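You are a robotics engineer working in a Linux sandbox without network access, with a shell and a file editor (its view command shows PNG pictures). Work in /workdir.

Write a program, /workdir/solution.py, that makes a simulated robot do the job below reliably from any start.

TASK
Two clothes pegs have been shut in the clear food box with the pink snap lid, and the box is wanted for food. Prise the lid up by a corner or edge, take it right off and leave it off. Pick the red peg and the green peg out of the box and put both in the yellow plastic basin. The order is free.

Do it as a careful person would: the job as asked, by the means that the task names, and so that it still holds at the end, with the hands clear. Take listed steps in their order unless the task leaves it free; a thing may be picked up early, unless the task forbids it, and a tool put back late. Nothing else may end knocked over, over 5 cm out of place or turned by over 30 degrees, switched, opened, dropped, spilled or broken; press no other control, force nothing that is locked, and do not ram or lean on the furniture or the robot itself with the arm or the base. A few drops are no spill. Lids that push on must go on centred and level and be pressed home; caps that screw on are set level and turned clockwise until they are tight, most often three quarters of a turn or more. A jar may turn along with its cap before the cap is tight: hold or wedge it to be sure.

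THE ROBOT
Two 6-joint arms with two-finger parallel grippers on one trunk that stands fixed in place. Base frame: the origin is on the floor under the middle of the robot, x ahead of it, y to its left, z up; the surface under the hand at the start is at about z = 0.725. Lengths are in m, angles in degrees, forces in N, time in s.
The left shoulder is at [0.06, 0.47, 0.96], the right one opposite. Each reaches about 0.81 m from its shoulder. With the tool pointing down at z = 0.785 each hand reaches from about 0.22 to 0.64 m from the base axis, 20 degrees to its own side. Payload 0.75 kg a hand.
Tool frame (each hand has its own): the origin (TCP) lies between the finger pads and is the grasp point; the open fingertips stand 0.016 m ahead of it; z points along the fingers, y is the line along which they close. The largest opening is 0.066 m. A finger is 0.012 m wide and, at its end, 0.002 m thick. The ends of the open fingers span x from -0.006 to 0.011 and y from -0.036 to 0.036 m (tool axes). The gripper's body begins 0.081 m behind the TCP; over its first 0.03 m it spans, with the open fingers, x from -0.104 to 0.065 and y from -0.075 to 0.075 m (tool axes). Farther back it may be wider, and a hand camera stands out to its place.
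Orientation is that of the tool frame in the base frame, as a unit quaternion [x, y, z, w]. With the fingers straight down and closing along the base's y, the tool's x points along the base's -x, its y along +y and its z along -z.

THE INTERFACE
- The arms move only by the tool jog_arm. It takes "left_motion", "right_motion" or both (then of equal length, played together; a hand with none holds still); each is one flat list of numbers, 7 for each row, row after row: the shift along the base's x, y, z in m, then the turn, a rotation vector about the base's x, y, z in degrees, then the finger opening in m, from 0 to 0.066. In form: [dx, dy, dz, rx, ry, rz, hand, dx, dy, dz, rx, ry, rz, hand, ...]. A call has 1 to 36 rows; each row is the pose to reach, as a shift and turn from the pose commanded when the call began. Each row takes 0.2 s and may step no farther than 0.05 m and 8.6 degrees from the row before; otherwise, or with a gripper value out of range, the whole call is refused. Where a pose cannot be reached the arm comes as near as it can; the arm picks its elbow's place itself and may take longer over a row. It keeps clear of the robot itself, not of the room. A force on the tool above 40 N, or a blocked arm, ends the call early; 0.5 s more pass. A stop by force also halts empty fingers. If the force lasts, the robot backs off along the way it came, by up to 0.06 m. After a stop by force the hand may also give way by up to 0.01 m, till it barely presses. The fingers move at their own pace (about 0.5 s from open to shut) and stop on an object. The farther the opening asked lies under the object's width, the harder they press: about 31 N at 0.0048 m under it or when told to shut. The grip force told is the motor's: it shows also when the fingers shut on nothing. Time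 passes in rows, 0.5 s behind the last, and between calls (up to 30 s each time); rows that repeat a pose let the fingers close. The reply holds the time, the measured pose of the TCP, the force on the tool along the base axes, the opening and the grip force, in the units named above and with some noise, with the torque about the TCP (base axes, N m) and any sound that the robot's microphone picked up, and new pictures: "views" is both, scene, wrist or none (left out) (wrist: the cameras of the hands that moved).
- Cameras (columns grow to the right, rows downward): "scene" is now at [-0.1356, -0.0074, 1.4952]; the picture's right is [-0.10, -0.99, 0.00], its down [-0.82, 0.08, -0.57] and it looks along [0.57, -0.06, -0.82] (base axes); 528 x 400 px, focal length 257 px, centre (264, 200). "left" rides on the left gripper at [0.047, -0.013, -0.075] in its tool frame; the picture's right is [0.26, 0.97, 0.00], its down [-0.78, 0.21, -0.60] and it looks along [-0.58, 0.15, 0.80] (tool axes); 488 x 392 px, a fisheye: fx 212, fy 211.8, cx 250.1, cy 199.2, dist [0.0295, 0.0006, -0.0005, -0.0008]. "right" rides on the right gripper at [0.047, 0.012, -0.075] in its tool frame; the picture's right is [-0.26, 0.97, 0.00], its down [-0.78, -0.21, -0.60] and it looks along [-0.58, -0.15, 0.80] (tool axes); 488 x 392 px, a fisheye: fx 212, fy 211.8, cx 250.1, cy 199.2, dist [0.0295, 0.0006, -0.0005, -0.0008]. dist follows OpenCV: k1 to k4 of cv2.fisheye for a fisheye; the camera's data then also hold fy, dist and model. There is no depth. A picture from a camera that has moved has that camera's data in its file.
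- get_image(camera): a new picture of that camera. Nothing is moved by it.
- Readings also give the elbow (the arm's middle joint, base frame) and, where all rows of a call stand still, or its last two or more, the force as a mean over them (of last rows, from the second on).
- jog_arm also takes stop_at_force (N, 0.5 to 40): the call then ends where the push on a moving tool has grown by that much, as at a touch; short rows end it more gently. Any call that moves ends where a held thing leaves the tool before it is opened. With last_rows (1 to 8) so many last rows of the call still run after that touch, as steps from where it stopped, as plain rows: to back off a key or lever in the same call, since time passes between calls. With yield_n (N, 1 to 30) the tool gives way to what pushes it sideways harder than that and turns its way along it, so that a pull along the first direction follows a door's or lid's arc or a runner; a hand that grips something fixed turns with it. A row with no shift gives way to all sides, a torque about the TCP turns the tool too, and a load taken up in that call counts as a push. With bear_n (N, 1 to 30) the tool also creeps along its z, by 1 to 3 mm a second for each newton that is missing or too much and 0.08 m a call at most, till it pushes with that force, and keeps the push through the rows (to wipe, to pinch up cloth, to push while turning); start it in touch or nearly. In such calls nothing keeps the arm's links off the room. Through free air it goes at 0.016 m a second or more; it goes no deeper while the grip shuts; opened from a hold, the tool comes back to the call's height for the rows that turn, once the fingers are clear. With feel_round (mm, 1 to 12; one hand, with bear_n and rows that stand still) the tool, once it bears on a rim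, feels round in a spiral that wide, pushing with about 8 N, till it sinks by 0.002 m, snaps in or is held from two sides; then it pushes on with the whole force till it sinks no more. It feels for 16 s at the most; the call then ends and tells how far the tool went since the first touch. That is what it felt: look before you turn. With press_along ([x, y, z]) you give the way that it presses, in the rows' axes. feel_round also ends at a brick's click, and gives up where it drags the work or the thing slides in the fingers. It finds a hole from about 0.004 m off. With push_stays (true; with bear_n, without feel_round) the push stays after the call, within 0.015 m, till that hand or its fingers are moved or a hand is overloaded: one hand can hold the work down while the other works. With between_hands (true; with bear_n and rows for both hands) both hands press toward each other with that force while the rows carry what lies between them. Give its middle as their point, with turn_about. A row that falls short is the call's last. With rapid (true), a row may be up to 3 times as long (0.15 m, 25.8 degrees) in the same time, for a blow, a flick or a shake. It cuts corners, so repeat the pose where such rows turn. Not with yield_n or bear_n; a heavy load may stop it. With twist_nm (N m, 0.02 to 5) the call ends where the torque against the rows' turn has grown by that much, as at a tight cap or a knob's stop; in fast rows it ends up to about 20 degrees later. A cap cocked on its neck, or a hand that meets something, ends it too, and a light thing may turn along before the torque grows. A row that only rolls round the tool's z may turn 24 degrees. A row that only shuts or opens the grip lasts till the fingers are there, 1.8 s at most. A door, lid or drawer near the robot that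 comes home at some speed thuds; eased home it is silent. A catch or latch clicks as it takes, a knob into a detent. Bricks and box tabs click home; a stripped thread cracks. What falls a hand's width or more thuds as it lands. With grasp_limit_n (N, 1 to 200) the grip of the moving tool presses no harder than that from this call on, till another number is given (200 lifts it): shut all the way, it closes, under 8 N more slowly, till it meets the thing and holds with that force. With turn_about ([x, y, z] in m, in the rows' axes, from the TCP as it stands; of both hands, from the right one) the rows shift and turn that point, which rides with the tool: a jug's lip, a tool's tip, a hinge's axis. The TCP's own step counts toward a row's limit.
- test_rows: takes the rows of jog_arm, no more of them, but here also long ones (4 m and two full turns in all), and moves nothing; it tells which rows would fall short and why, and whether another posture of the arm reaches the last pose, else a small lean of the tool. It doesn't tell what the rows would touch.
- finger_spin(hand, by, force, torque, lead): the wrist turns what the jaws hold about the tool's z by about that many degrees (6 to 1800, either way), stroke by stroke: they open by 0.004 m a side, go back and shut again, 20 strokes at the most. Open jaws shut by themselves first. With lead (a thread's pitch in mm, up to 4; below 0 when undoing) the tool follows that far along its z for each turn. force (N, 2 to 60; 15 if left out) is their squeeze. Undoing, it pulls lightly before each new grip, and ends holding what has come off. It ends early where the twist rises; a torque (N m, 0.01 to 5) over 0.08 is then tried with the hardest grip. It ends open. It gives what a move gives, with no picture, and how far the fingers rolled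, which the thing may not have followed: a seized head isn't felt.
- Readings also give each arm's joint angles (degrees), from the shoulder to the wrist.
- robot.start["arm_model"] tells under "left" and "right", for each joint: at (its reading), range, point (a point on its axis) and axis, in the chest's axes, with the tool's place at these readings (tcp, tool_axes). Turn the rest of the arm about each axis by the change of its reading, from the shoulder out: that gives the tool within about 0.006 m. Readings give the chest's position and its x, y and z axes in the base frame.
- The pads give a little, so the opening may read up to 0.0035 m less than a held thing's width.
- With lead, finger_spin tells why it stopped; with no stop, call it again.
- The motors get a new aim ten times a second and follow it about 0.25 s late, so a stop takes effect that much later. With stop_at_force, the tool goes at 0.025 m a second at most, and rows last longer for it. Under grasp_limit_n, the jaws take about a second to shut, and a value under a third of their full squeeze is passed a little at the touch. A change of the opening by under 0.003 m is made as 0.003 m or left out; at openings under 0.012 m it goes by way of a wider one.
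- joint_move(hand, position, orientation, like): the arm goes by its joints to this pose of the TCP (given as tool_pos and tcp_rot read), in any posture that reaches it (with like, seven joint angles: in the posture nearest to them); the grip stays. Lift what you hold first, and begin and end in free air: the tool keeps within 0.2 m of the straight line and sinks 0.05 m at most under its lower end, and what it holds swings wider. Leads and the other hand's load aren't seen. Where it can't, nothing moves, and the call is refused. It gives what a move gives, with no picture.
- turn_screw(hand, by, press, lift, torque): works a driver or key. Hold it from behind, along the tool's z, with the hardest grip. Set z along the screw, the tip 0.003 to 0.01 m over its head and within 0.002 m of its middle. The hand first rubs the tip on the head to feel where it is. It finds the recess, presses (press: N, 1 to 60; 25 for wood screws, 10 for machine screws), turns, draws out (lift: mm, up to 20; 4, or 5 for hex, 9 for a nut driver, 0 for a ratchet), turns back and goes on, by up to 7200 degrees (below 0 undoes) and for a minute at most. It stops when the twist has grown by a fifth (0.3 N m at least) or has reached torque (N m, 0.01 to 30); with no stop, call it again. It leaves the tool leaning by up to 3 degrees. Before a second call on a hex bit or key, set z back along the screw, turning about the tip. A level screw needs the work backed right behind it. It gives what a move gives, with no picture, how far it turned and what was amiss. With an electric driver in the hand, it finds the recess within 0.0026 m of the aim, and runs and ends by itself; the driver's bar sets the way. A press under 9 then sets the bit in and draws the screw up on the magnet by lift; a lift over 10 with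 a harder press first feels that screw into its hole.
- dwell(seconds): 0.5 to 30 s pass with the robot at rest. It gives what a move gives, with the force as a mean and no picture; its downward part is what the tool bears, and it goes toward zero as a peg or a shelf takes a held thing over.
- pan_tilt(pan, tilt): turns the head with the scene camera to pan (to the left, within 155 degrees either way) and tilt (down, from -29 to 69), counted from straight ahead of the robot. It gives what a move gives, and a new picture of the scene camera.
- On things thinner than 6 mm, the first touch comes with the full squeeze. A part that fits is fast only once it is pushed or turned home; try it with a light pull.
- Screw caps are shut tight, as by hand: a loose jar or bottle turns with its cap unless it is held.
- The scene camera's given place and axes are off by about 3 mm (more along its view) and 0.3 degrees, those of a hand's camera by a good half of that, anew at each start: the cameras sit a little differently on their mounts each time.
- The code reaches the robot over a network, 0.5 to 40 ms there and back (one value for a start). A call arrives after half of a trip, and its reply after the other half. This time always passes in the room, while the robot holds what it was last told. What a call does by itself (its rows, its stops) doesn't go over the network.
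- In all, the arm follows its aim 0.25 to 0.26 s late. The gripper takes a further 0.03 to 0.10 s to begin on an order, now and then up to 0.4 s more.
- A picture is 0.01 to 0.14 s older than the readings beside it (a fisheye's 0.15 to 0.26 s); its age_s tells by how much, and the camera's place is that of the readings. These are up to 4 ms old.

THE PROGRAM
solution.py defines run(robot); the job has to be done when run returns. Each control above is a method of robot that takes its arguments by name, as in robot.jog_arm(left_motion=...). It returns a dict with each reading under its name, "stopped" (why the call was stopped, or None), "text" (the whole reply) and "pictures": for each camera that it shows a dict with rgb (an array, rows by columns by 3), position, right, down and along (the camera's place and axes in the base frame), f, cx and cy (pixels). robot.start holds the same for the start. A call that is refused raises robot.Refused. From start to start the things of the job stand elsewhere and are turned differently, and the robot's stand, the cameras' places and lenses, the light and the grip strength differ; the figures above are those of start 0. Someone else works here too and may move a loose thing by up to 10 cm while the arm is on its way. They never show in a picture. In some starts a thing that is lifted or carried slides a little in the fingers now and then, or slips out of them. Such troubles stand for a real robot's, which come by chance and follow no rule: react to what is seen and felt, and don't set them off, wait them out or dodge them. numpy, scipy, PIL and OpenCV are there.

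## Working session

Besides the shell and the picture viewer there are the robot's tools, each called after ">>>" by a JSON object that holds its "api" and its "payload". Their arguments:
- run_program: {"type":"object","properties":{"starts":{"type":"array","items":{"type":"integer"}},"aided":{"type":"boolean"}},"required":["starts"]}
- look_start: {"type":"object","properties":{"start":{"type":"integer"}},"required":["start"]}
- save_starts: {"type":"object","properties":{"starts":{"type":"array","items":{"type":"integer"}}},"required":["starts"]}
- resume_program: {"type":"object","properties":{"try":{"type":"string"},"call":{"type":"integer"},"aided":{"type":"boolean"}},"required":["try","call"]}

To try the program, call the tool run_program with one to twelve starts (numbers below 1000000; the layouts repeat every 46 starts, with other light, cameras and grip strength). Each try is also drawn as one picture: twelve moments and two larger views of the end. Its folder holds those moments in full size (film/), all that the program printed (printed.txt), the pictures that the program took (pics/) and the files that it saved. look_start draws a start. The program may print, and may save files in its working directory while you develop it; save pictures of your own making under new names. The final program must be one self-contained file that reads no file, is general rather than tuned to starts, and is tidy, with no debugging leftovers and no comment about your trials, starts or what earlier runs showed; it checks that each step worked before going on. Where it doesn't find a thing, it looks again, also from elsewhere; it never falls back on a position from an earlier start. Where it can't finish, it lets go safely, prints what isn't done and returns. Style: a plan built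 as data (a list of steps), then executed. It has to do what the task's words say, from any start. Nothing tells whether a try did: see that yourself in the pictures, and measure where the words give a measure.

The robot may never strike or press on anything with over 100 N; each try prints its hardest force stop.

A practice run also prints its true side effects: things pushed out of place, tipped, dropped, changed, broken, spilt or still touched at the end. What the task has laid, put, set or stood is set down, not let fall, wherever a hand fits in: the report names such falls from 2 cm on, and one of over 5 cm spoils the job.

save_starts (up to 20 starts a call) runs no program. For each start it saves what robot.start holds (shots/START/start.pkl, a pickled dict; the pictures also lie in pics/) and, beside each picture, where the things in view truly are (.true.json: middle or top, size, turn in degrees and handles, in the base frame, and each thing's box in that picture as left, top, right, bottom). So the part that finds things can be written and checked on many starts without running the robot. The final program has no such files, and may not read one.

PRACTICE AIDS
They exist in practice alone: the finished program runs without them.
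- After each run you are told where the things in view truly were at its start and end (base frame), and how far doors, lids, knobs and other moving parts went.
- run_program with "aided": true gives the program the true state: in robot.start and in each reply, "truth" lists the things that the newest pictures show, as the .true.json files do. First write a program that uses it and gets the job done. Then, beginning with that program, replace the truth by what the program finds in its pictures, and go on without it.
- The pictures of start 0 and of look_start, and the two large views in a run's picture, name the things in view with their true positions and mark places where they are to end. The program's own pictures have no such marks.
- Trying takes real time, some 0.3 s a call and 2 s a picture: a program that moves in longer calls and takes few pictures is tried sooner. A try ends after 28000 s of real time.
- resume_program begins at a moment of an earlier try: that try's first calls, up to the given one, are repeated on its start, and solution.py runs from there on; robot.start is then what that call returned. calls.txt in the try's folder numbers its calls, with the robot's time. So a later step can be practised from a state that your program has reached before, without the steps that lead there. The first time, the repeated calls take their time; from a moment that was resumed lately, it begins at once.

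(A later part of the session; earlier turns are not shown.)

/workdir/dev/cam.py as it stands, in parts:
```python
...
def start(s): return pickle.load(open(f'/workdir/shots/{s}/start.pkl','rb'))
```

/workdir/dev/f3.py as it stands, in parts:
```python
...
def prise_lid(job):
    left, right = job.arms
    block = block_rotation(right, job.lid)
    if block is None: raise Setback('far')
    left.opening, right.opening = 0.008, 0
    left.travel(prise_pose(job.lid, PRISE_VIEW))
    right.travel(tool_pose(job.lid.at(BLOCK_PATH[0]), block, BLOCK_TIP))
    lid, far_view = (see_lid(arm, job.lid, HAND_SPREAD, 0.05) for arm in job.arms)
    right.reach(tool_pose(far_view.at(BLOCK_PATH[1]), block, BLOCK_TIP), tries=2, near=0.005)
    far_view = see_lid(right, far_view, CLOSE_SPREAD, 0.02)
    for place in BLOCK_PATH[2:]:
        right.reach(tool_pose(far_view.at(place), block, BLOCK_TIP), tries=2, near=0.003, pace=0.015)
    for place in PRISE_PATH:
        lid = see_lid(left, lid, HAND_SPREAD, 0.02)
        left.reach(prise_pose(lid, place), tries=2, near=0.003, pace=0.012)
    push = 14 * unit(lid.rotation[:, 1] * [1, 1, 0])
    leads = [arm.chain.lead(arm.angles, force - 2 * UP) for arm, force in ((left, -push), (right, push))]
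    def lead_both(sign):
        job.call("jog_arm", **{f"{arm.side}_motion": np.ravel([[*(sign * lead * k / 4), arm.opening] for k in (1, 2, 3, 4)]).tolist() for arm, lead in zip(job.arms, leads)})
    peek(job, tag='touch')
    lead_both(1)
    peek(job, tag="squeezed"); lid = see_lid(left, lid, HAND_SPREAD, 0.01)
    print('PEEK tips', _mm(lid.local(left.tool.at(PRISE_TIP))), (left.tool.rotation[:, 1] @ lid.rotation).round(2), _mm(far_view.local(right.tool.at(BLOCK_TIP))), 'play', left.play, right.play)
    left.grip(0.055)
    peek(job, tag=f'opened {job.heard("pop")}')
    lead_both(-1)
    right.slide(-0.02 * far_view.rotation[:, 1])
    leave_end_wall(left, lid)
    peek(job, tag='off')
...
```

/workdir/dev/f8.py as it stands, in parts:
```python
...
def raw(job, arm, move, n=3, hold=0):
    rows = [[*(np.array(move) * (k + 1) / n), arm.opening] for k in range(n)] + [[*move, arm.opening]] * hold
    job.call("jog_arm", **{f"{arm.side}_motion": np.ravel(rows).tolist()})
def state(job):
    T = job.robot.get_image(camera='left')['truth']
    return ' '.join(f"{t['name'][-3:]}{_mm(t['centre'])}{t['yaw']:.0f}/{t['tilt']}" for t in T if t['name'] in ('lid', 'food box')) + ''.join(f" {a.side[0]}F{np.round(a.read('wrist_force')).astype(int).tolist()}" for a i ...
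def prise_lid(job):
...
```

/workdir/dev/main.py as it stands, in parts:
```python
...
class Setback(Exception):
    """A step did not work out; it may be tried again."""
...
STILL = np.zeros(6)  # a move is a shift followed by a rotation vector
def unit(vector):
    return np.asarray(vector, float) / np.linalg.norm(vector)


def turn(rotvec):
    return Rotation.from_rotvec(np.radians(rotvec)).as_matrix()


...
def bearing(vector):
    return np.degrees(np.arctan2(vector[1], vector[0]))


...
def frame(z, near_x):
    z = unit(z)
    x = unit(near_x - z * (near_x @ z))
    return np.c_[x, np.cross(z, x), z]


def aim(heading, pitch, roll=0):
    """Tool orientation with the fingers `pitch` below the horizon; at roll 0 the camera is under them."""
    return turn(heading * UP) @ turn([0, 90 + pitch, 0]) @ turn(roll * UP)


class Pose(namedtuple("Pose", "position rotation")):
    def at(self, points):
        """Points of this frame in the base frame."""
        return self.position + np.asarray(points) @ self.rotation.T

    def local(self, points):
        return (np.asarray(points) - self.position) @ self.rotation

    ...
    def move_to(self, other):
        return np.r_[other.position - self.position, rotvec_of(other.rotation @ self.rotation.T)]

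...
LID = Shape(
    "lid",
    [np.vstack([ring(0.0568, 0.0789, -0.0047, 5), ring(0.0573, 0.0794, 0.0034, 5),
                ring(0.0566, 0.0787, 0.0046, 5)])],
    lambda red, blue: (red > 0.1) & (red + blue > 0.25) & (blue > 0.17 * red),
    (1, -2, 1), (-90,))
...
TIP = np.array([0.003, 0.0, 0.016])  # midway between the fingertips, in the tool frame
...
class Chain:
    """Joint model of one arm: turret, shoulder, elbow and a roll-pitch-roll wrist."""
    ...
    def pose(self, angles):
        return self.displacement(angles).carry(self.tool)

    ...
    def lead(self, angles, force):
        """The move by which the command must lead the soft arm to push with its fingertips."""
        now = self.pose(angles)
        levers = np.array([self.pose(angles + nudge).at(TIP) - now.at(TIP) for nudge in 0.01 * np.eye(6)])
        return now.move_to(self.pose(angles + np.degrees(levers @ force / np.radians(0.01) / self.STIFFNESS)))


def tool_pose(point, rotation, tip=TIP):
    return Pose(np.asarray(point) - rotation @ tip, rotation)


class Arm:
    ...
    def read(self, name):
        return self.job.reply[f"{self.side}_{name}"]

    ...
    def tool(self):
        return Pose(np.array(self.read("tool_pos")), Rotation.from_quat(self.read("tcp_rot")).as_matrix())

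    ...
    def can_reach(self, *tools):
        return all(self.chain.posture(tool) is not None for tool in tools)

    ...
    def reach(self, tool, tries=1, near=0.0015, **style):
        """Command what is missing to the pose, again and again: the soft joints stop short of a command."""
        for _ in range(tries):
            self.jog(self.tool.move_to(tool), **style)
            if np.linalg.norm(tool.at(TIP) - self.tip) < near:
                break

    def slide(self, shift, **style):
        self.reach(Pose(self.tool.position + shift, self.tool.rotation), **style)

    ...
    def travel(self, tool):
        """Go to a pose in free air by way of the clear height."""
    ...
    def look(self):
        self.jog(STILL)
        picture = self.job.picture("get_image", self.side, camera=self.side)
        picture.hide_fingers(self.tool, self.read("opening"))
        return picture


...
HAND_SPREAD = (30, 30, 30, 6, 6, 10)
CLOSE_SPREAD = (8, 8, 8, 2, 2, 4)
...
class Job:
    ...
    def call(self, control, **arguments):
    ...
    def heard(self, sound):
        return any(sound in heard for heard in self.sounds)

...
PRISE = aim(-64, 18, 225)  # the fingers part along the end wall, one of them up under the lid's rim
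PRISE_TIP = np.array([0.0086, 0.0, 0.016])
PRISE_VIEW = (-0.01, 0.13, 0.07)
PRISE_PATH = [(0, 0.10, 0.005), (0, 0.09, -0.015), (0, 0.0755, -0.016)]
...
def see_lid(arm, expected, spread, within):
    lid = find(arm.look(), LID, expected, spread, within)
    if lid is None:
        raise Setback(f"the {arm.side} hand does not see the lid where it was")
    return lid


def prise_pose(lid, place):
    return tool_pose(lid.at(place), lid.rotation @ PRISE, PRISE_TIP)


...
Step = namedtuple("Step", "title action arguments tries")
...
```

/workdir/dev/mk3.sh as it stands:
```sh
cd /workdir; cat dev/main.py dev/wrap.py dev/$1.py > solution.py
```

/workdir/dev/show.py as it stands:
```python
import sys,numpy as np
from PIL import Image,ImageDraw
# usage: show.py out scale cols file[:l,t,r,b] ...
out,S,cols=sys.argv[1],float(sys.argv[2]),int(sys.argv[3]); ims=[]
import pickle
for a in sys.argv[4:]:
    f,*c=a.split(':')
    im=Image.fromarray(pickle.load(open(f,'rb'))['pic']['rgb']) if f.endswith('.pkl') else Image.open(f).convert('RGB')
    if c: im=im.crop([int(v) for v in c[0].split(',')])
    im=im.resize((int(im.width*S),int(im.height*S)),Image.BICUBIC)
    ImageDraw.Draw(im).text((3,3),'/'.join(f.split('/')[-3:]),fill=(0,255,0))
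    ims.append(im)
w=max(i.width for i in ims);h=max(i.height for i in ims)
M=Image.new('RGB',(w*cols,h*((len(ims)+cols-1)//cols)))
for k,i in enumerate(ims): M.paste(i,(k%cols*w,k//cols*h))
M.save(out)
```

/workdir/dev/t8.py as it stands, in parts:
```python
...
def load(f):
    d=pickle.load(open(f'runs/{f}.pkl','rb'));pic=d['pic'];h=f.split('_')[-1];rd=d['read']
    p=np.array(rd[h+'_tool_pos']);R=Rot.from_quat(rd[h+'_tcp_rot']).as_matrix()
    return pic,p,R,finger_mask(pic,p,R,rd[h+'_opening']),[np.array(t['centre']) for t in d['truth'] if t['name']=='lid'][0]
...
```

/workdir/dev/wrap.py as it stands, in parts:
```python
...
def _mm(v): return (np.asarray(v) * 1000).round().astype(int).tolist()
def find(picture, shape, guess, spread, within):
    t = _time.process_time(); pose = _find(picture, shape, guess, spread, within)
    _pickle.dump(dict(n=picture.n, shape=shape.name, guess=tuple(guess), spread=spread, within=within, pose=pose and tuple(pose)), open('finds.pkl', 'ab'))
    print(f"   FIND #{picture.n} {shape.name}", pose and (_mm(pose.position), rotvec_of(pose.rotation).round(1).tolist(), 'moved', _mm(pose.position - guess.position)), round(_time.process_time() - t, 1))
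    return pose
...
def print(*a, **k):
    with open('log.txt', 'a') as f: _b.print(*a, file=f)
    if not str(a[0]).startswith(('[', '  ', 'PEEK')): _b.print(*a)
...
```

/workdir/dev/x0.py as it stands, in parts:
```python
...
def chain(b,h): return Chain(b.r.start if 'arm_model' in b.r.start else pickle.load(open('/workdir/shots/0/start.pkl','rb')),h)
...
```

```bash
cd /workdir && cat > dev/t19.py <<'EOF'
import sys,glob,pickle,numpy as np
sys.path.insert(0,'dev')
from main import *
np.set_printoptions(precision=2,suppress=True,linewidth=200)
st=pickle.load(open('shots/0/start.pkl','rb'))
ch={s:Chain(st,s) for s in('left','right')}
def jac(c,q):
    now=c.pose(q); return np.array([np.r_[m[:3],np.radians(m[3:])] for m in (now.move_to(c.pose(q+n)) for n in 0.01*np.eye(6))])/np.radians(0.01)
def tau(R,s):
    q=np.array(R[s+'_joint angles'])[Chain.JOINTS]
    return jac(ch[s],q)@np.r_[R[s+'_wrist_force'],R[s+'_torque']],q
def force(R,s,sig=np.array([1,6,3,.25,.25,.2])):
    t,q=tau(R,s); now=ch[s].pose(q)
    L=np.array([ch[s].pose(q+n).at(TIP)-now.at(TIP) for n in 0.01*np.eye(6)])/np.radians(0.01)
    return np.linalg.lstsq(L/sig[:,None],t/sig,rcond=None)[0]
if __name__=='__main__':
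  for run in sys.argv[1:]:
    print(run)
    for f in sorted(glob.glob(run+'/p*.pkl')):
        P=pickle.load(open(f,'rb')); R=P['read']
        print(f[-7:-4],P['name'][0],*[f"{s[0]} {tau(R,s)[0]} F{force(R,s).round(0)}" for s in('left','right')])
EOF
python3 dev/t19.py runs/033_start0 runs/031_start47; python3 -c "import mujoco" 2>&1 | tail -1
```

```text
runs/033_start0
p01 s l [ 0.17  0.2  -3.72  0.02 -2.19  0.02] F[10.  4.  2.] r [ 0.13 -0.26 -4.33  0.24 -2.38  0.04] F[11. -3.  3.]
p02 l l [-0.53 -2.59 -1.93  0.5   0.57 -0.03] F[ 2. -0.  4.] r [-0.8  -2.99 -2.72  0.42 -0.2  -0.1 ] F[ 1. -2.  6.]
p03 r l [-0.39 -2.52 -1.9   0.46  0.58 -0.04] F[ 2. -0.  3.] r [-0.75 -2.7  -2.34  0.38 -0.15 -0.07] F[ 0. -2.  6.]
p04 r l [-0.09 -2.28 -1.28  0.23  0.63 -0.04] F[-0.  0.  4.] r [ 1.35 -1.59  3.07 -0.63  2.05 -0.06] F[-13. -10.   7.]
p05 r l [ 0.1  -2.13 -1.05  0.13  0.65 -0.05] F[-1.  0.  3.] r [ 0.98 -8.51 -1.95  0.54  2.16  0.07] F[-10.  -7.  19.]
p06 l l [ 0.05 -2.04 -0.94  0.12  0.66 -0.02] F[-1.  1.  4.] r [ 0.48 -8.13 -2.3   0.59  1.84  0.06] F[-8. -7. 18.]
p07 l l [ 0.41 -2.48  1.02 -0.52  0.87 -0.05] F[-7.  4.  5.] r [ 0.26 -8.06 -2.83  0.68  1.64  0.04] F[-6. -6. 18.]
p08 l l [ 0.56 -2.73  0.83 -0.53  1.03 -0.04] F[-7.  4.  6.] r [ 0.03 -8.31 -2.96  0.7   1.56  0.05] F[-6. -6. 18.]
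p09 l l [-3.28 -0.37  2.88 -0.1  -0.09 -0.11] F[-7. 15.  4.] r [-3.17 -7.49 -2.95  0.7   0.48  0.1 ] F[ -2. -10.  18.]
p10 l l [-0.53 -2.35 -0.29  0.06  1.07  0.  ] F[-3.  4.  6.] r [-0.53 -7.69 -4.56  1.17  1.1   0.16] F[-1. -2. 18.]
p11 l l [-1.09  5.09  0.03  0.51 -1.91  0.04] F[  8.  -4. -10.] r [-0.63 -7.63 -4.65  1.17  0.91  0.15] F[-0. -2. 17.]
p12 l l [-4.02 -0.33  3.22  0.06 -0.27 -0.  ] F[-7. 16.  5.] r [-3.68 -6.46 -0.81  0.44  0.33  0.27] F[ -3. -12.  17.]
p13 l l [-0.53 -1.41 -1.08  0.27  0.55 -0.03] F[0. 1. 3.] r [-0.74 -8.39 -5.16  1.1   1.02  0.01] F[-1. -3. 18.]
p14 l l [-1.09  5.06 -0.12  0.52 -1.92  0.02] F[  9.  -5. -11.] r [-0.62 -8.52 -4.83  1.03  1.09 -0.02] F[-2. -3. 18.]
p15 l l [-4.4  -0.21  4.52 -0.35 -0.68 -0.09] F[-10.  19.   4.] r [-5.41 -6.53 -1.67  0.3  -0.26  0.03] F[ -2. -15.  16.]
p16 l l [-0.3  -1.22 -0.74  0.08  0.57 -0.07] F[-1.  2.  4.] r [-1.04 -7.79 -4.81  1.2   0.8   0.16] F[ 0. -2. 17.]
p17 l l [ 0.57  4.71  2.23 -0.45 -1.49  0.03] F[ 1. -2. -9.] r [-0.56 -7.83 -5.1   1.12  0.85  0.03] F[-0. -1. 16.]
p18 l l [-7.52  0.39  4.13  0.01 -1.18 -0.18] F[-8. 25.  4.] r [-5.94 -5.17 -0.06  0.18 -0.23  0.23] F[ -3. -18.  17.]
runs/031_start47
p01 s l [ 0.15  0.03 -3.62  0.03 -1.99 -0.01] F[9. 3. 3.] r [ 0.29 -0.47 -4.23  0.15 -2.05  0.03] F[ 9. -3.  5.]
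p02 l l [-0.42 -2.41 -1.64  0.45  0.81 -0.02] F[1. 0. 5.] r [-1.11 -2.49 -2.54  0.45 -0.33 -0.04] F[ 2. -1.  6.]
p03 r l [-0.6  -2.15 -1.41  0.45  0.67  0.01] F[1. 1. 4.] r [-0.6  -2.93 -2.7   0.52 -0.15 -0.06] F[ 1. -1.  6.]
p04 r l [-0.24 -2.27 -1.34  0.3   0.83 -0.02] F[0. 1. 5.] r [ 1.08  0.08  3.86 -0.71  1.82  0.07] F[-11. -12.   5.]
p05 l l [-0.24 -1.67 -0.66  0.13  0.6  -0.01] F[-1.  1.  4.] r [ 0.74 -0.38  2.6  -0.43  1.04  0.05] F[-7. -7.  3.]
p06 l l [ 0.2  -2.35  1.13 -0.54  1.05 -0.02] F[-6.  3.  6.] r [ 0.72 -0.77  1.65 -0.26  0.87  0.04] F[-5. -5.  3.]
p07 l l [ 0.46 -2.67  0.48 -0.51  1.12 -0.01] F[-5.  2.  6.] r [ 0.64 -1.01  1.39 -0.22  0.82  0.03] F[-5. -5.  4.]
p08 l l [-2.6  -1.88  1.04  0.26  0.85 -0.08] F[-5. 11.  8.] r [-2.01 -1.77  2.67 -0.71  0.5  -0.09] F[ -5. -14.   5.]
```

```bash
cd /workdir && cat > dev/f9.py <<'EOF'

def prise_lid(job):
    left, right = job.arms
    left.opening = 0.012
    left.travel(prise_pose(job.lid, PRISE_VIEW))
    lid = see_lid(left, job.lid, HAND_SPREAD, 0.05)
    left.reach(prise_pose(lid, PRISE_PATH[0]), tries=2, near=0.003, pace=0.012)
    for z, sign in ((-0.016, 1), (-0.016, -1), (-0.026, 1), (-0.026, -1), (-0.040, 1), (-0.040, -1)):
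        for place in ((-sign * 0.008, 0.086, z), (-sign * 0.008, 0.072, z)):
            lid = see_lid(left, lid, HAND_SPREAD, 0.03)
            left.reach(prise_pose(lid, place), tries=1, pace=0.006)
        a = see_lid(left, lid, HAND_SPREAD, 0.03); ta = left.tool.at(PRISE_TIP)
        left.slide(a.rotation @ [sign * 0.016, -0.007, 0], pace=0.002)
        lid = see_lid(left, a, HAND_SPREAD, 0.04); tb = left.tool.at(PRISE_TIP)
        print(z, 'tip in lid', (a.local(ta) * 1000).round(1), (lid.local(tb) * 1000).round(1), 'tip moved', ((tb - ta) @ a.rotation * 1000).round(1), 'yaw', round(lid.heading - a.heading, 1))
        left.slide(0.012 * lid.rotation[:, 1])
PLAN = [Step("find", survey, (), 1), Step("prise", prise_lid, (), 1)]
EOF
sh dev/mk3.sh f9
```

```text
(no output)
```

>>> {"api": "run_program", "payload": {"starts": [0,1], "aided": true}}

```text
start 0: the program ran to its end; ended at 64 s after 68 calls; force stops 1, the hardest at 40 N; side effects: board is still touched; picture: runs/035_start0/film.png
truly, at the start (base frame, m): food box middle [0.45, 0.02, 0.789], turned 90.0 degrees; plastic basin middle [0.364, -0.228, 0.751], turned -159.0 degrees; lid middle [0.45, 0.02, 0.816], turned 90.0 degrees; round chopping board middle [0.47, 0.02, 0.742], turned 90.0 degrees; clothes peg middle [0.651, 0.214, 0.73], turned 90.0 degrees; clothes peg jaw middle [0.651, 0.225, 0.73], turned to -0.0 degrees (shut 0.0, open 26.0)
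truly, at the end (base frame, m): food box middle [0.453, -0.029, 0.789], turned 94.0 degrees; clothes peg middle [0.444, -0.035, 0.769], turned 94.0 degrees; plastic basin middle [0.364, -0.228, 0.751], turned -159.0 degrees; clothes peg middle [0.468, -0.013, 0.769], turned 94.0 degrees; round chopping board middle [0.471, 0.019, 0.742], turned 90.0 degrees; clothes peg jaw middle [0.467, -0.002, 0.769], turned to -0.0 degrees (shut 0.0, open 26.0); clothes peg jaw middle [0.443, -0.024, 0.769], turned to -0.0 degrees (shut 0.0, open 26.0); lid middle [0.453, -0.029, 0.816], turned 94.0 degrees; tea cup middle [0.552, -0.719, 0.781], turned 90.0 degrees; tea cup middle [0.558, -0.795, 0.781], turned 90.0 degrees; tea tray middle [0.665, -0.65, 0.742], turned 87.0 degrees; tea cup middle [0.623, -0.798, 0.781], turned 90.0 degrees
truly, parts that move: clothes peg jaw turns from 0 (shut) to 26 (open) degrees: -0 at the start, -0 to -0 on the way, -0 at the end; clothes peg jaw turns from 0 (shut) to 26 (open) degrees: -0 at the start, -0 to -0 on the way, -0 at the end; clothes peg jaw turns from 0 (shut) to 26 (open) degrees: -0 at the start, -0 to -0 on the way, -0 at the end; clothes peg jaw turns from 0 (shut) to 26 (open) degrees: -0 at the start, -0 to -0 on the way, -0 at the end; clothes peg jaw turns from 0 (shut) to 26 (open) degrees: -0 at the start, -0 to -0 on the way, -0 at the end; clothes peg jaw turns from 0 (shut) to 26 (open) degrees: -0 at the start, -0 to -0 on the way, -0 at the end; clothes peg jaw turns from 0 (shut) to 26 (open) degrees: -0 at the start, -0 to -0 on the way, -0 at the end; clothes peg jaw turns from 0 (shut) to 26 (open) degrees: -0 at the start, -0 to -0 on the way, -0 at the end
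-0.016 tip in lid [ -6.   75.7 -16.2] [ 11.7  75.7 -15.8] tip moved [16.8 -7.5 -0.4] yaw 0.2
-0.016 tip in lid [  4.9  76.1 -12.5] [ -8.4  75.6 -14.9] tip moved [-16.6  -8.   -1.6] yaw 1.7
-0.026 tip in lid [ -6.9  74.7 -26.3] [  9.8  74.4 -28. ] tip moved [16.1 -6.2 -2.4] yaw 0.3
-0.026 tip in lid [  8.3  75.2 -25.1] [ -6.2  74.6 -26.9] tip moved [-16.1  -6.4  -1.7] yaw 1.0
prise: stopped in row 6 (left hand): the force on the tool passed its limit at 40 N (the readings are from after the stop); the commanded pose is now the measured one
Not done: prise

start 1: the program ran to its end; ended at 61 s after 64 calls; force stops 1, the hardest at 40 N; side effects: none; picture: runs/035_start1/film.png
truly, at the start (base frame, m): food box middle [0.408, 0.1, 0.789], turned 90.0 degrees; plastic basin middle [0.443, -0.183, 0.751], turned 169.0 degrees; lid middle [0.408, 0.1, 0.816], turned 90.0 degrees; round chopping board middle [0.428, 0.1, 0.742], turned 90.0 degrees; clothes peg middle [0.609, 0.294, 0.73], turned 90.0 degrees; clothes peg jaw middle [0.609, 0.305, 0.73], turned to -0.0 degrees (shut 0.0, open 26.0)
truly, at the end (base frame, m): food box middle [0.408, 0.063, 0.789], turned 95.0 degrees; clothes peg middle [0.4, 0.056, 0.769], turned 95.0 degrees; plastic basin middle [0.443, -0.183, 0.751], turned 169.0 degrees; clothes peg middle [0.423, 0.078, 0.769], turned 95.0 degrees; clothes peg jaw middle [0.422, 0.089, 0.769], turned to -0.0 degrees (shut 0.0, open 26.0); round chopping board middle [0.428, 0.1, 0.742], turned 90.0 degrees; clothes peg jaw middle [0.399, 0.067, 0.769], turned to -0.0 degrees (shut 0.0, open 26.0); lid middle [0.408, 0.063, 0.816], turned 95.0 degrees; tea cup middle [0.451, -0.569, 0.781], turned 90.0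 degrees; tea cup middle [0.458, -0.645, 0.781], turned 90.0 degrees; tea cup middle [0.522, -0.648, 0.781], turned 90.0 degrees; teapot lid middle [0.618, -0.616, 0.888], turned -120.0 degrees; garlic clove middle [0.435, -0.77, 0.732], turned 111.0 degrees; tea tray middle [0.565, -0.5, 0.742], turned 87.0 degrees; teapot middle [0.619, -0.613, 0.818], turned -120.0 degrees; garlic clove middle [0.476, -0.772, 0.732], turned 161.0 degrees
truly, parts that move: clothes peg jaw turns from 0 (shut) to 26 (open) degrees: -0 at the start, -0 to -0 on the way, -0 at the end; clothes peg jaw turns from 0 (shut) to 26 (open) degrees: -0 at the start, -0 to -0 on the way, -0 at the end; clothes peg jaw turns from 0 (shut) to 26 (open) degrees: -0 at the start, -0 to -0 on the way, -0 at the end; clothes peg jaw turns from 0 (shut) to 26 (open) degrees: -0 at the start, -0 to -0 on the way, -0 at the end; clothes peg jaw turns from 0 (shut) to 26 (open) degrees: -0 at the start, -0 to -0 on the way, -0 at the end; clothes peg jaw turns from 0 (shut) to 26 (open) degrees: -0 at the start, -0 to -0 on the way, -0 at the end; clothes peg jaw turns from 0 (shut) to 26 (open) degrees: -0 at the start, -0 to -0 on the way, -0 at the end; clothes peg jaw turns from 0 (shut) to 26 (open) degrees: -0 at the start, -0 to -0 on the way, -0 at the end
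-0.016 tip in lid [ -6.5  75.4 -15.8] [ 10.2  75.  -16.9] tip moved [15.4 -8.2 -0.8] yaw 0.4
-0.016 tip in lid [  7.2  75.6 -16.4] [ -5.1  75.1 -16.3] tip moved [-14.3  -8.4   0.1] yaw 0.9
-0.026 tip in lid [ -7.7  74.1 -26. ] [ 10.6  74.3 -26.6] tip moved [17.9 -7.  -0. ] yaw 0.0
-0.026 tip in lid [  8.4  74.2 -26.6] [ -4.5  74.2 -28.9] tip moved [-16.3  -7.6  -3. ] yaw 2.1
prise: stopped in row 4 (left hand): the force on the tool passed its limit at 40 N (the readings are from after the stop); the commanded pose is now the measured one
Not done: prise
```

```bash
cd /workdir && ls runs/017_start0/pics | grep png | tail -8; ls runs/016_start0/pics | grep png | tail -5; cat dev/e11.py | cut -c1-250; cat dev/e10.py | cut -c1-250; tail -12 runs/017_start0/calls.txt | cut -c1-200
```

```text
025_right.png
026_left.png
031_left.png
033_left.png
036_left.png
037_right.png
043_left.png
046_left.png
047_right.png
049_left.png
050_right.png
def run(robot):
    b=Bot(robot); b.grip={'left':0.008,'right':0.0}
    cl,Rl=see(b,'left',np.array([0.461,0.022,0.82]))
    pr,Rr=b.pose('right')
    reach(b,'right',pr+[0,-0.003,-0.012],Rr,n=1)
    reach(b,'right',pr+[0,0.006,-0.012],Rr,n=1)
    cl,Rl=see(b,'left',cl,Rl)
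    for H in(5,5,5,5):
        dl,Al=give(b,'left',np.array([0,-H,0])); dr,Ar=give(b,'right',np.array([0,H,0]))
        both(b,(b.cmd['left'][0]+dl,Al@b.cmd['left'][1]),(b.cmd['right'][0]+dr,Ar@b.cmd['right'][1]),n=2,tag='sq')
        cl,Rl=see(b,'left',cl,Rl)
        b.go('left',grip=0.04,hold=1,tag='open')
        cl,Rl=see(b,'left',cl,Rl)
        if b.last['stopped'] or b.last.get('heard'): break
        b.go('left',grip=0.008,hold=1,tag='close')
    b.shot('right')
def run(robot):
    b=Bot(robot); b.grip={'left':0.008,'right':0.0}
    cl,Rl=see(b,'left',np.array([0.461,0.022,0.82]))
    for g in(0.025,0.04,0.055):
        b.go('left',grip=g,hold=1,tag='open')
        cl,Rl=see(b,'left',cl,Rl); b.shot('right')
        if b.last['stopped'] or b.last.get('heard'): break
20 16.8 s get_image
21 16.9 s get_image
22 17.7 s jog_arm
23 18.4 s jog_arm
24 19.1 s jog_arm
25 19.8 s jog_arm
26 19.9 s get_image
27 20.9 s jog_arm
28 20.9 s get_image
29 22.1 s jog_arm
30 22.1 s get_image
31 22.2 s get_image
```

```bash
cd /workdir && ls runs/017_start0/pics | grep png; P=runs/017_start0/pics; python3 dev/show.py dev/o.png 1.6 2 $P/033_left.png:60,60,460,360 $P/036_left.png:60,60,460,360 $P/037_right.png:40,40,440,340 $P/025_right.png:40,40,440,340
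```

```text
025_right.png
026_left.png
031_left.png
033_left.png
036_left.png
037_right.png
```

View /workdir/dev/o.png

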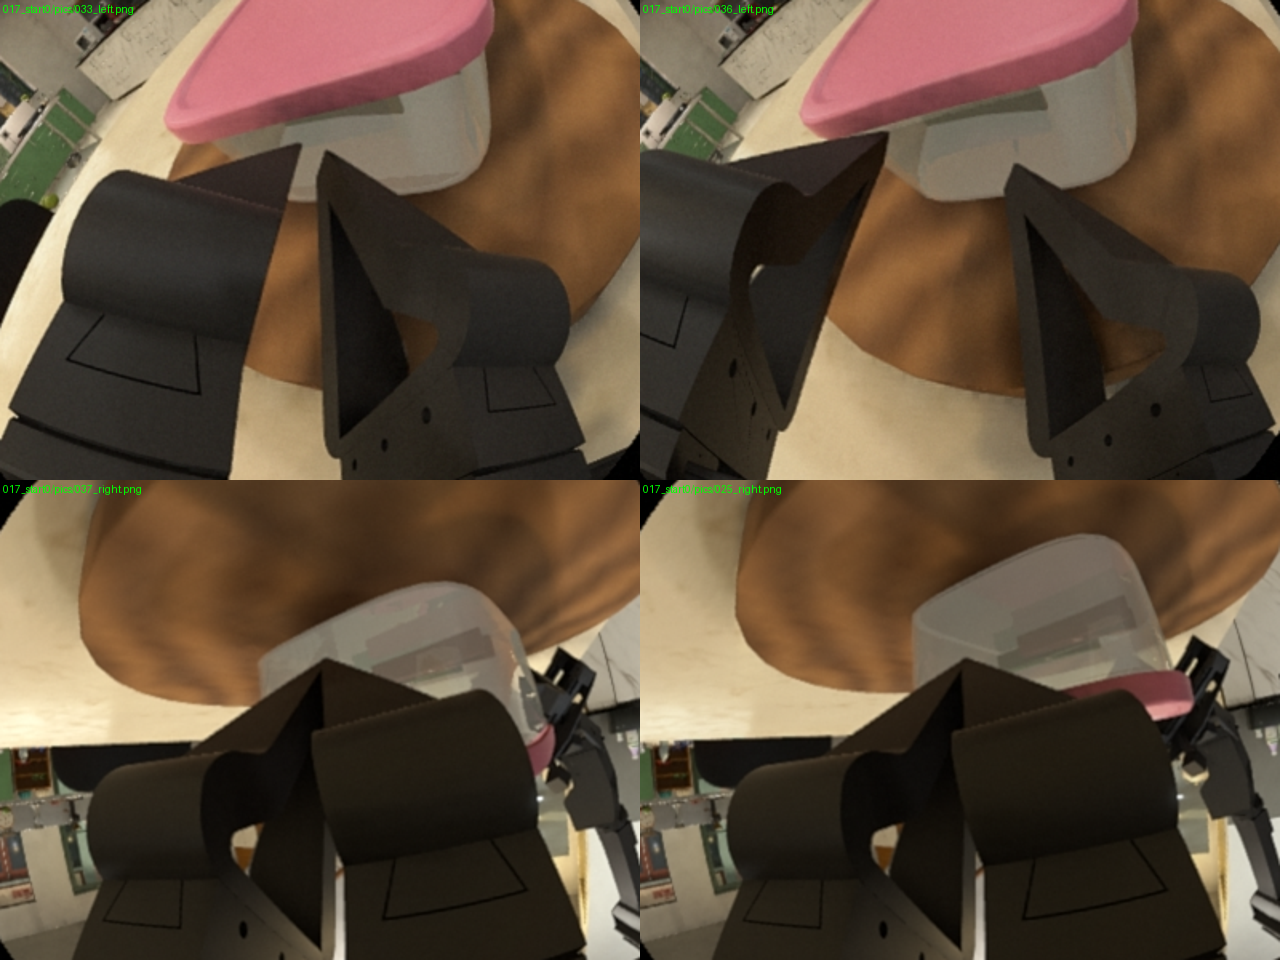

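```bash
cd /workdir && cat > dev/f9.py <<'EOF'

def prise_lid(job):
    left, right = job.arms
    left.opening = 0.012
    left.travel(prise_pose(job.lid, PRISE_VIEW))
    lid = see_lid(left, job.lid, HAND_SPREAD, 0.05)
    left.reach(prise_pose(lid, PRISE_PATH[0]), tries=2, near=0.003, pace=0.012)
    PAD = aim(-90, 55, 270)
    low = 1 if PAD[2, 1] < 0 else -1
    for name, R, tip, opening, y, z in (('shell-skirt', PRISE, np.array([0.0086, 0.002, 0.016]), 0, 0.079, 0.001), ('pad-wall', PAD, np.array([0.004, low * 0.033, 0.016]), 0.066, 0.0725, -0.024)):
        left.opening = opening
        left.reach(tool_pose(lid.at((0, 0.10, 0.02)), lid.rotation @ R, tip), tries=2, near=0.004)
        for sign in (1, -1):
            for place in ((-sign * 0.008, y + 0.014, z), (-sign * 0.008, y - 0.002, z)):
                lid = find(left.look(), LID, lid, HAND_SPREAD, 0.04) or lid
                left.reach(tool_pose(lid.at(place), lid.rotation @ R, tip), tries=1, pace=0.006)
            a = see_lid(left, lid, HAND_SPREAD, 0.03); ta = left.tool.at(tip)
            left.slide(a.rotation @ [sign * 0.016, -0.007, 0], pace=0.002)
            lid = see_lid(left, a, HAND_SPREAD, 0.04); tb = left.tool.at(tip)
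            print(name, 'tip in lid', (a.local(ta) * 1000).round(1), (lid.local(tb) * 1000).round(1), 'tip moved', ((tb - ta) @ a.rotation * 1000).round(1), 'yaw', round(lid.heading - a.heading, 1))
            left.slide(0.012 * lid.rotation[:, 1])
PLAN = [Step("find", survey, (), 1), Step("prise", prise_lid, (), 1)]
EOF
sh dev/mk3.sh f9
```

```text
(no output)
```

>>> {"api": "run_program", "payload": {"starts": [1], "aided": true}}

```text
start 1: the program ran to its end; ended at 61 s after 60 calls; force stops 0; side effects: none; picture: runs/036_start1/film.png
truly, at the start (base frame, m): food box middle [0.408, 0.1, 0.789], turned 90.0 degrees; plastic basin middle [0.443, -0.183, 0.751], turned 169.0 degrees; lid middle [0.408, 0.1, 0.816], turned 90.0 degrees; round chopping board middle [0.428, 0.1, 0.742], turned 90.0 degrees; clothes peg middle [0.609, 0.294, 0.73], turned 90.0 degrees; clothes peg jaw middle [0.609, 0.305, 0.73], turned to -0.0 degrees (shut 0.0, open 26.0)
truly, at the end (base frame, m): food box middle [0.407, 0.061, 0.789], turned 88.0 degrees; plastic basin middle [0.443, -0.183, 0.751], turned 169.0 degrees; lid middle [0.407, 0.061, 0.816], turned 88.0 degrees; round chopping board middle [0.428, 0.1, 0.742], turned 90.0 degrees; tea cup middle [0.451, -0.569, 0.781], turned 90.0 degrees; tea cup middle [0.458, -0.645, 0.781], turned 90.0 degrees; tea cup middle [0.522, -0.648, 0.781], turned 90.0 degrees; teapot lid middle [0.618, -0.616, 0.888], turned -120.0 degrees; garlic clove middle [0.435, -0.77, 0.732], turned 111.0 degrees; tea tray middle [0.565, -0.5, 0.742], turned 87.0 degrees; teapot middle [0.619, -0.613, 0.818], turned -120.0 degrees; garlic clove middle [0.476, -0.772, 0.732], turned 161.0 degrees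; garlic clove middle [0.434, -0.804, 0.732], turned 136.0 degrees; stone pestle middle [0.534, -0.799, 0.8], turned 90.0 degrees; garlic clove middle [0.475, -0.806, 0.732], turned -174.0 degrees
truly, parts that move: clothes peg jaw turns from 0 (shut) to 26 (open) degrees: -0 at the start, -0 to -0 on the way, -0 at the end
shell-skirt tip in lid [-7.7 82.2  0.1] [ 6.9 82.1  0.1] tip moved [15.7 -7.4  0.5] yaw -0.7
shell-skirt tip in lid [10.3 82.1 -0.1] [-4.5 82.3  0.3] tip moved [-14.9  -6.7  -0.2] yaw -0.2
pad-wall tip in lid [ -7.4  74.2 -25.4] [  2.8  74.3 -26.8] tip moved [16.5 -6.5 -1.7] yaw -3.2
pad-wall tip in lid [ 10.5  74.2 -23.6] [  2.9  74.8 -23.9] tip moved [-14.3  -7.9  -0.5] yaw 2.3
Done: the lid is off and both pegs are in the basin.
```

```bash
cd /workdir && cat > dev/f10.py <<'EOF'

def lower_tip(rotation, opening):
    return np.array([0.004, -np.sign(rotation[2, 1]) * opening / 2, 0.016])
def pad_pose(lid, place, rotation, opening):
    rotation = lid.rotation @ rotation
    return tool_pose(lid.at(place), rotation, lower_tip(rotation, opening))
BACK_PATH = [(-0.02, -0.12, 0.07), (0, -0.10, 0.01), (0, -0.086, -0.018), (0, -0.074, -0.018)]
def back_rotation(arm, lid):
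    radial = bearing(lid.at(BACK_PATH[-1]) - arm.chain.shoulder) - lid.heading
    for pitch in (40, 36, 32, 28):
        for swing in (30, 20, 10, 0):
            z = aim(radial + swing, pitch)[:, 2]
            rotation = frame(z, np.cross(z, [0, 1, 0]))
            if arm.can_reach(*(pad_pose(lid, place, rotation, 0.066) for place in BACK_PATH)):
                print('back', round(radial + swing), pitch)
                return rotation
def both(job, leads, n=4):
    job.call("jog_arm", **{f"{arm.side}_motion": np.ravel([[*(lead * (k + 1) / n), arm.opening] for k in range(n)]).tolist() for arm, lead in zip(job.arms, leads)})
def push(arm):
    r = arm.tool.position - arm.chain.shoulder
    return abs(np.cross(r, arm.read('wrist_force'))[2] + arm.read('torque')[2]) / r[0]
def state(job):
    T = job.robot.get_image(camera='left')['truth']
    return ' '.join(f"{t['name'][-3:]}{_mm(t['centre'])}{t['yaw']:.0f}/{t['tilt']}" for t in T if t['name'] in ('lid', 'food box')).replace(', ', ',') + ''.join(f" {a.side[0]}F{np.round(a.read('wrist_force')).astype(int).tolist()} H{push(a):.0f}" for a in job.arms).replace(', ', ',')
W = 0.036
def prise_lid(job):
    left, right = job.arms
    block = back_rotation(right, job.lid)
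    if block is None: raise Setback('far')
    left.opening, right.opening = W, 0.066
    R0 = aim(-90, 8, 270)
    left.travel(pad_pose(job.lid, (0, 0.12, 0.06), R0, W))
    right.travel(pad_pose(job.lid, BACK_PATH[0], block, 0.066))
    lid, far_view = (see_lid(arm, job.lid, HAND_SPREAD, 0.05) for arm in job.arms)
    right.reach(pad_pose(far_view, BACK_PATH[1], block, 0.066), tries=2, near=0.005)
    far_view = see_lid(right, far_view, CLOSE_SPREAD, 0.02)
    for place in BACK_PATH[2:]:
        right.reach(pad_pose(far_view, place, block, 0.066), tries=2, near=0.003, pace=0.012)
    left.reach(pad_pose(lid, (0, 0.10, 0.02), R0, W), tries=2, near=0.004)
    lid = see_lid(left, lid, HAND_SPREAD, 0.02)
    for place in ((0, 0.092, -0.011), (0, 0.077, -0.011), (0, 0.076, -0.003)):
        left.reach(pad_pose(lid, place, R0, W), tries=2, near=0.002, pace=0.012)
    tip = lower_tip(left.tool.rotation, W)
    def report(tag):
        seen = find(left.look(), LID, lid, HAND_SPREAD, 0.03)
        print(tag, job.heard('pop'), 'tip', _mm(lid.local(left.tool.at(tip))), seen and _mm(seen.local(left.tool.at(tip))), state(job))
    report('under')
    along = unit(lid.rotation[:, 1] * [1, 1, 0])
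    total = [STILL, STILL]
    for _ in range(5):
        more = min(HH - push(left), 10)
        if more < 2: break
        leads = [left.chain.lead(left.angles, -more * along), right.chain.lead(right.angles, more * along)]
        both(job, leads, 3); total = [a + b for a, b in zip(total, leads)]
    report('squeezed')
    for k in range(4):
        spin = turn(9 * lid.rotation[:, 0])
        left.reach(tool_pose(left.tool.at(tip), spin @ left.tool.rotation, tip), pace=0.01)
        report(f'lever {k}')
        if job.heard('pop'): break
    both(job, [-lead for lead in total])
    report('eased')
HH = 15
PLAN = [Step("find", survey, (), 1), Step("prise", prise_lid, (), 1)]
EOF
sh dev/mk3.sh f10
```

```text
(no output)
```

>>> {"api": "run_program", "payload": {"starts": [0,1,3], "aided": true}}

```text
start 0: the program ran to its end; ended at 46 s after 55 calls; force stops 0; side effects: food box is still touched; food box/cap is still touched; picture: runs/037_start0/film.png
truly, at the start (base frame, m): food box middle [0.45, 0.02, 0.789], turned 90.0 degrees; plastic basin middle [0.364, -0.228, 0.751], turned -159.0 degrees; lid middle [0.45, 0.02, 0.816], turned 90.0 degrees; round chopping board middle [0.47, 0.02, 0.742], turned 90.0 degrees; clothes peg middle [0.651, 0.214, 0.73], turned 90.0 degrees; clothes peg jaw middle [0.651, 0.225, 0.73], turned to -0.0 degrees (shut 0.0, open 26.0)
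truly, at the end (base frame, m): food box middle [0.453, 0.023, 0.797], turned 91.0 degrees; plastic basin middle [0.364, -0.228, 0.751], turned -159.0 degrees; lid middle [0.453, 0.019, 0.825], turned 91.0 degrees; round chopping board middle [0.47, 0.02, 0.742], turned 90.0 degrees; clothes peg middle [0.651, 0.214, 0.73], turned 90.0 degrees; clothes peg jaw middle [0.651, 0.225, 0.73], turned to -0.0 degrees (shut 0.0, open 26.0)
truly, parts that move: clothes peg jaw turns from 0 (shut) to 26 (open) degrees: -0 at the start, -0 to -0 on the way, -0 at the end; clothes peg jaw turns from 0 (shut) to 26 (open) degrees: -0 at the start, -0 to -0 on the way, -0 at the end; clothes peg jaw turns from 0 (shut) to 26 (open) degrees: -0 at the start, -0 to -0 on the way, -0 at the end; clothes peg jaw turns from 0 (shut) to 26 (open) degrees: -0 at the start, -0 to -0 on the way, -0 at the end; clothes peg jaw turns from 0 (shut) to 26 (open) degrees: -0 at the start, -0 to -0 on the way, -0 at the end; clothes peg jaw turns from 0 (shut) to 26 (open) degrees: -0 at the start, -0 to -0 on the way, -0 at the end; clothes peg jaw turns from 0 (shut) to 26 (open) degrees: -0 at the start, -0 to -0 on the way, -0 at the end; clothes peg jaw turns from 0 (shut) to 26 (open) degrees: -0 at the start, -0 to -0 on the way, -0 at the end
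back 76 40
under False tip [1, 76, -3] [2, 76, -9] box[450,23,792]91/3 lid[450,22,820]91/3 lF[12,-3,-14] H8 rF[-6,-9,5] H1
squeezed False tip [-1, 75, 0] [2, 76, -9] box[451,22,793]92/4 lid[451,20,821]92/4 lF[0,14,-8] H14 rF[-8,-23,5] H15
lever 0 False tip [1, 73, 3] [2, 75, -9] box[452,23,795]92/5 lid[452,20,822]92/5 lF[13,10,-10] H22 rF[-10,-23,3] H13
lever 1 False tip [-1, 73, 2] [3, 73, -26] box[451,24,803]92/11 lid[450,19,830]92/11 lF[-1,16,-8] H15 rF[-8,-20,3] H12
lever 2 False tip [-1, 73, 2] [4, 73, -25] box[451,25,803]91/11 lid[451,20,830]91/11 lF[0,15,-8] H15 rF[-6,-20,2] H14
lever 3 False tip [6, 72, 6] [7, 73, -24] box[453,25,805]90/13 lid[453,19,832]90/13 lF[-2,15,-6] H13 rF[-5,-19,2] H14
eased False tip [6, 71, 8] [9, 75, -8] box[453,23,797]91/8 lid[453,19,825]91/8 lF[14,-6,-6] H6 rF[0,0,1] H0
Done: the lid is off and both pegs are in the basin.

start 1: the program ran to its end; ended at 47 s after 55 calls; force stops 0; side effects: food box/cap is still touched; picture: runs/037_start1/film.png
truly, at the start (base frame, m): food box middle [0.408, 0.1, 0.789], turned 90.0 degrees; plastic basin middle [0.443, -0.183, 0.751], turned 169.0 degrees; lid middle [0.408, 0.1, 0.816], turned 90.0 degrees; round chopping board middle [0.428, 0.1, 0.742], turned 90.0 degrees; clothes peg middle [0.609, 0.294, 0.73], turned 90.0 degrees; clothes peg jaw middle [0.609, 0.305, 0.73], turned to -0.0 degrees (shut 0.0, open 26.0)
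truly, at the end (base frame, m): food box middle [0.41, 0.103, 0.794], turned 90.0 degrees; plastic basin middle [0.443, -0.183, 0.751], turned 169.0 degrees; lid middle [0.41, 0.1, 0.821], turned 90.0 degrees; round chopping board middle [0.428, 0.1, 0.742], turned 90.0 degrees; clothes peg middle [0.609, 0.294, 0.73], turned 90.0 degrees; clothes peg jaw middle [0.609, 0.305, 0.73], turned to -0.0 degrees (shut 0.0, open 26.0)
truly, parts that move: clothes peg jaw turns from 0 (shut) to 26 (open) degrees: -0 at the start, -0 to -0 on the way, -0 at the end; clothes peg jaw turns from 0 (shut) to 26 (open) degrees: -0 at the start, -0 to -0 on the way, -0 at the end; clothes peg jaw turns from 0 (shut) to 26 (open) degrees: -0 at the start, -0 to -0 on the way, -0 at the end; clothes peg jaw turns from 0 (shut) to 26 (open) degrees: -0 at the start, -0 to -0 on the way, -0 at the end; clothes peg jaw turns from 0 (shut) to 26 (open) degrees: -0 at the start, -0 to -0 on the way, -0 at the end; clothes peg jaw turns from 0 (shut) to 26 (open) degrees: -0 at the start, -0 to -0 on the way, -0 at the end; clothes peg jaw turns from 0 (shut) to 26 (open) degrees: -0 at the start, -0 to -0 on the way, -0 at the end; clothes peg jaw turns from 0 (shut) to 26 (open) degrees: -0 at the start, -0 to -0 on the way, -0 at the end
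back 84 36
under False tip [-1, 76, -4] [3, 77, -8] box[407,100,791]91/2 lid[407,99,818]91/2 lF[9,-1,-13] H6 rF[-5,-7,4] H2
squeezed False tip [-1, 76, -1] [4, 77, -8] box[407,101,792]91/3 lid[407,99,820]91/3 lF[0,12,-6] H12 rF[-5,-20,4] H13
lever 0 False tip [1, 75, 0] [3, 76, -8] box[408,101,792]90/3 lid[408,100,819]90/3 lF[12,10,-11] H17 rF[-4,-16,3] H10
lever 1 False tip [-1, 74, 1] [5, 75, -26] box[406,103,801]90/10 lid[406,98,829]90/10 lF[-1,13,-8] H11 rF[-4,-15,2] H9
lever 2 False tip [-3, 74, -1] [5, 74, -25] box[405,104,800]90/9 lid[405,100,827]90/9 lF[-1,11,-9] H10 rF[-5,-14,2] H7
lever 3 False tip [-1, 72, 3] [5, 74, -24] box[407,105,801]88/10 lid[407,101,828]88/10 lF[-1,10,-8] H9 rF[-2,-11,1] H8
eased False tip [1, 71, 4] [6, 76, -9] box[410,103,794]90/5 lid[410,100,821]90/5 lF[8,-3,-6] H2 rF[-3,-1,3] H2
Done: the lid is off and both pegs are in the basin.

start 3: the program ran to its end; ended at 45 s after 54 calls; force stops 0; side effects: food box is still touched; picture: runs/037_start3/film.png
truly, at the start (base frame, m): food box middle [0.486, 0.05, 0.789], turned 90.0 degrees; plastic basin middle [0.524, -0.233, 0.751], turned 70.0 degrees; lid middle [0.486, 0.05, 0.816], turned 90.0 degrees; round chopping board middle [0.506, 0.05, 0.742], turned 90.0 degrees
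truly, at the end (base frame, m): food box middle [0.49, 0.052, 0.799], turned 89.0 degrees; plastic basin middle [0.524, -0.233, 0.751], turned 70.0 degrees; lid middle [0.489, 0.048, 0.826], turned 89.0 degrees; round chopping board middle [0.506, 0.05, 0.742], turned 90.0 degrees; clothes peg middle [0.687, 0.244, 0.73], turned 90.0 degrees; clothes peg jaw middle [0.687, 0.255, 0.73], turned to -0.0 degrees (shut 0.0, open 26.0)
truly, parts that move: clothes peg jaw turns from 0 (shut) to 26 (open) degrees: -0 at the start, -0 to -0 on the way, -0 at the end; clothes peg jaw turns from 0 (shut) to 26 (open) degrees: -0 at the start, -0 to -0 on the way, -0 at the end; clothes peg jaw turns from 0 (shut) to 26 (open) degrees: -0 at the start, -0 to -0 on the way, -0 at the end; clothes peg jaw turns from 0 (shut) to 26 (open) degrees: -0 at the start, -0 to -0 on the way, -0 at the end; clothes peg jaw turns from 0 (shut) to 26 (open) degrees: -0 at the start, -0 to -0 on the way, -0 at the end; clothes peg jaw turns from 0 (shut) to 26 (open) degrees: -0 at the start, -0 to -0 on the way, -0 at the end; clothes peg jaw turns from 0 (shut) to 26 (open) degrees: -0 at the start, -0 to -0 on the way, -0 at the end; clothes peg jaw turns from 0 (shut) to 26 (open) degrees: -0 at the start, -0 to -0 on the way, -0 at the end
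back 65 40
under False tip [1, 76, -3] [0, 77, -12] box[487,53,793]90/3 lid[487,52,820]90/3 lF[12,-3,-11] H7 rF[-7,-5,4] H2
squeezed False tip [0, 75, -1] [0, 77, -13] box[487,53,794]91/4 lid[487,51,822]91/4 lF[9,8,-10] H14 rF[-5,-14,6] H9
lever 0 False tip [1, 76, -1] [0, 77, -12] box[487,53,793]91/3 lid[487,51,821]91/3 lF[9,8,-10] H14 rF[-4,-14,4] H9
lever 1 False tip [0, 75, -3] [-2, 75, -22] box[488,54,797]90/6 lid[488,51,825]90/6 lF[-1,12,-8] H11 rF[0,-9,3] H9
lever 2 False tip [3, 74, 1] [-1, 75, -21] box[488,54,798]90/7 lid[489,50,825]90/7 lF[0,9,-8] H8 rF[0,-8,3] H9
lever 3 False tip [6, 72, 5] [1, 75, -20] box[489,54,798]89/8 lid[489,50,826]89/8 lF[1,10,-7] H10 rF[1,-9,4] H10
eased False tip [8, 71, 7] [1, 75, -20] box[490,52,799]89/9 lid[489,48,826]89/9 lF[6,0,-7] H5 rF[-1,-1,3] H0
Done: the lid is off and both pegs are in the basin.
```

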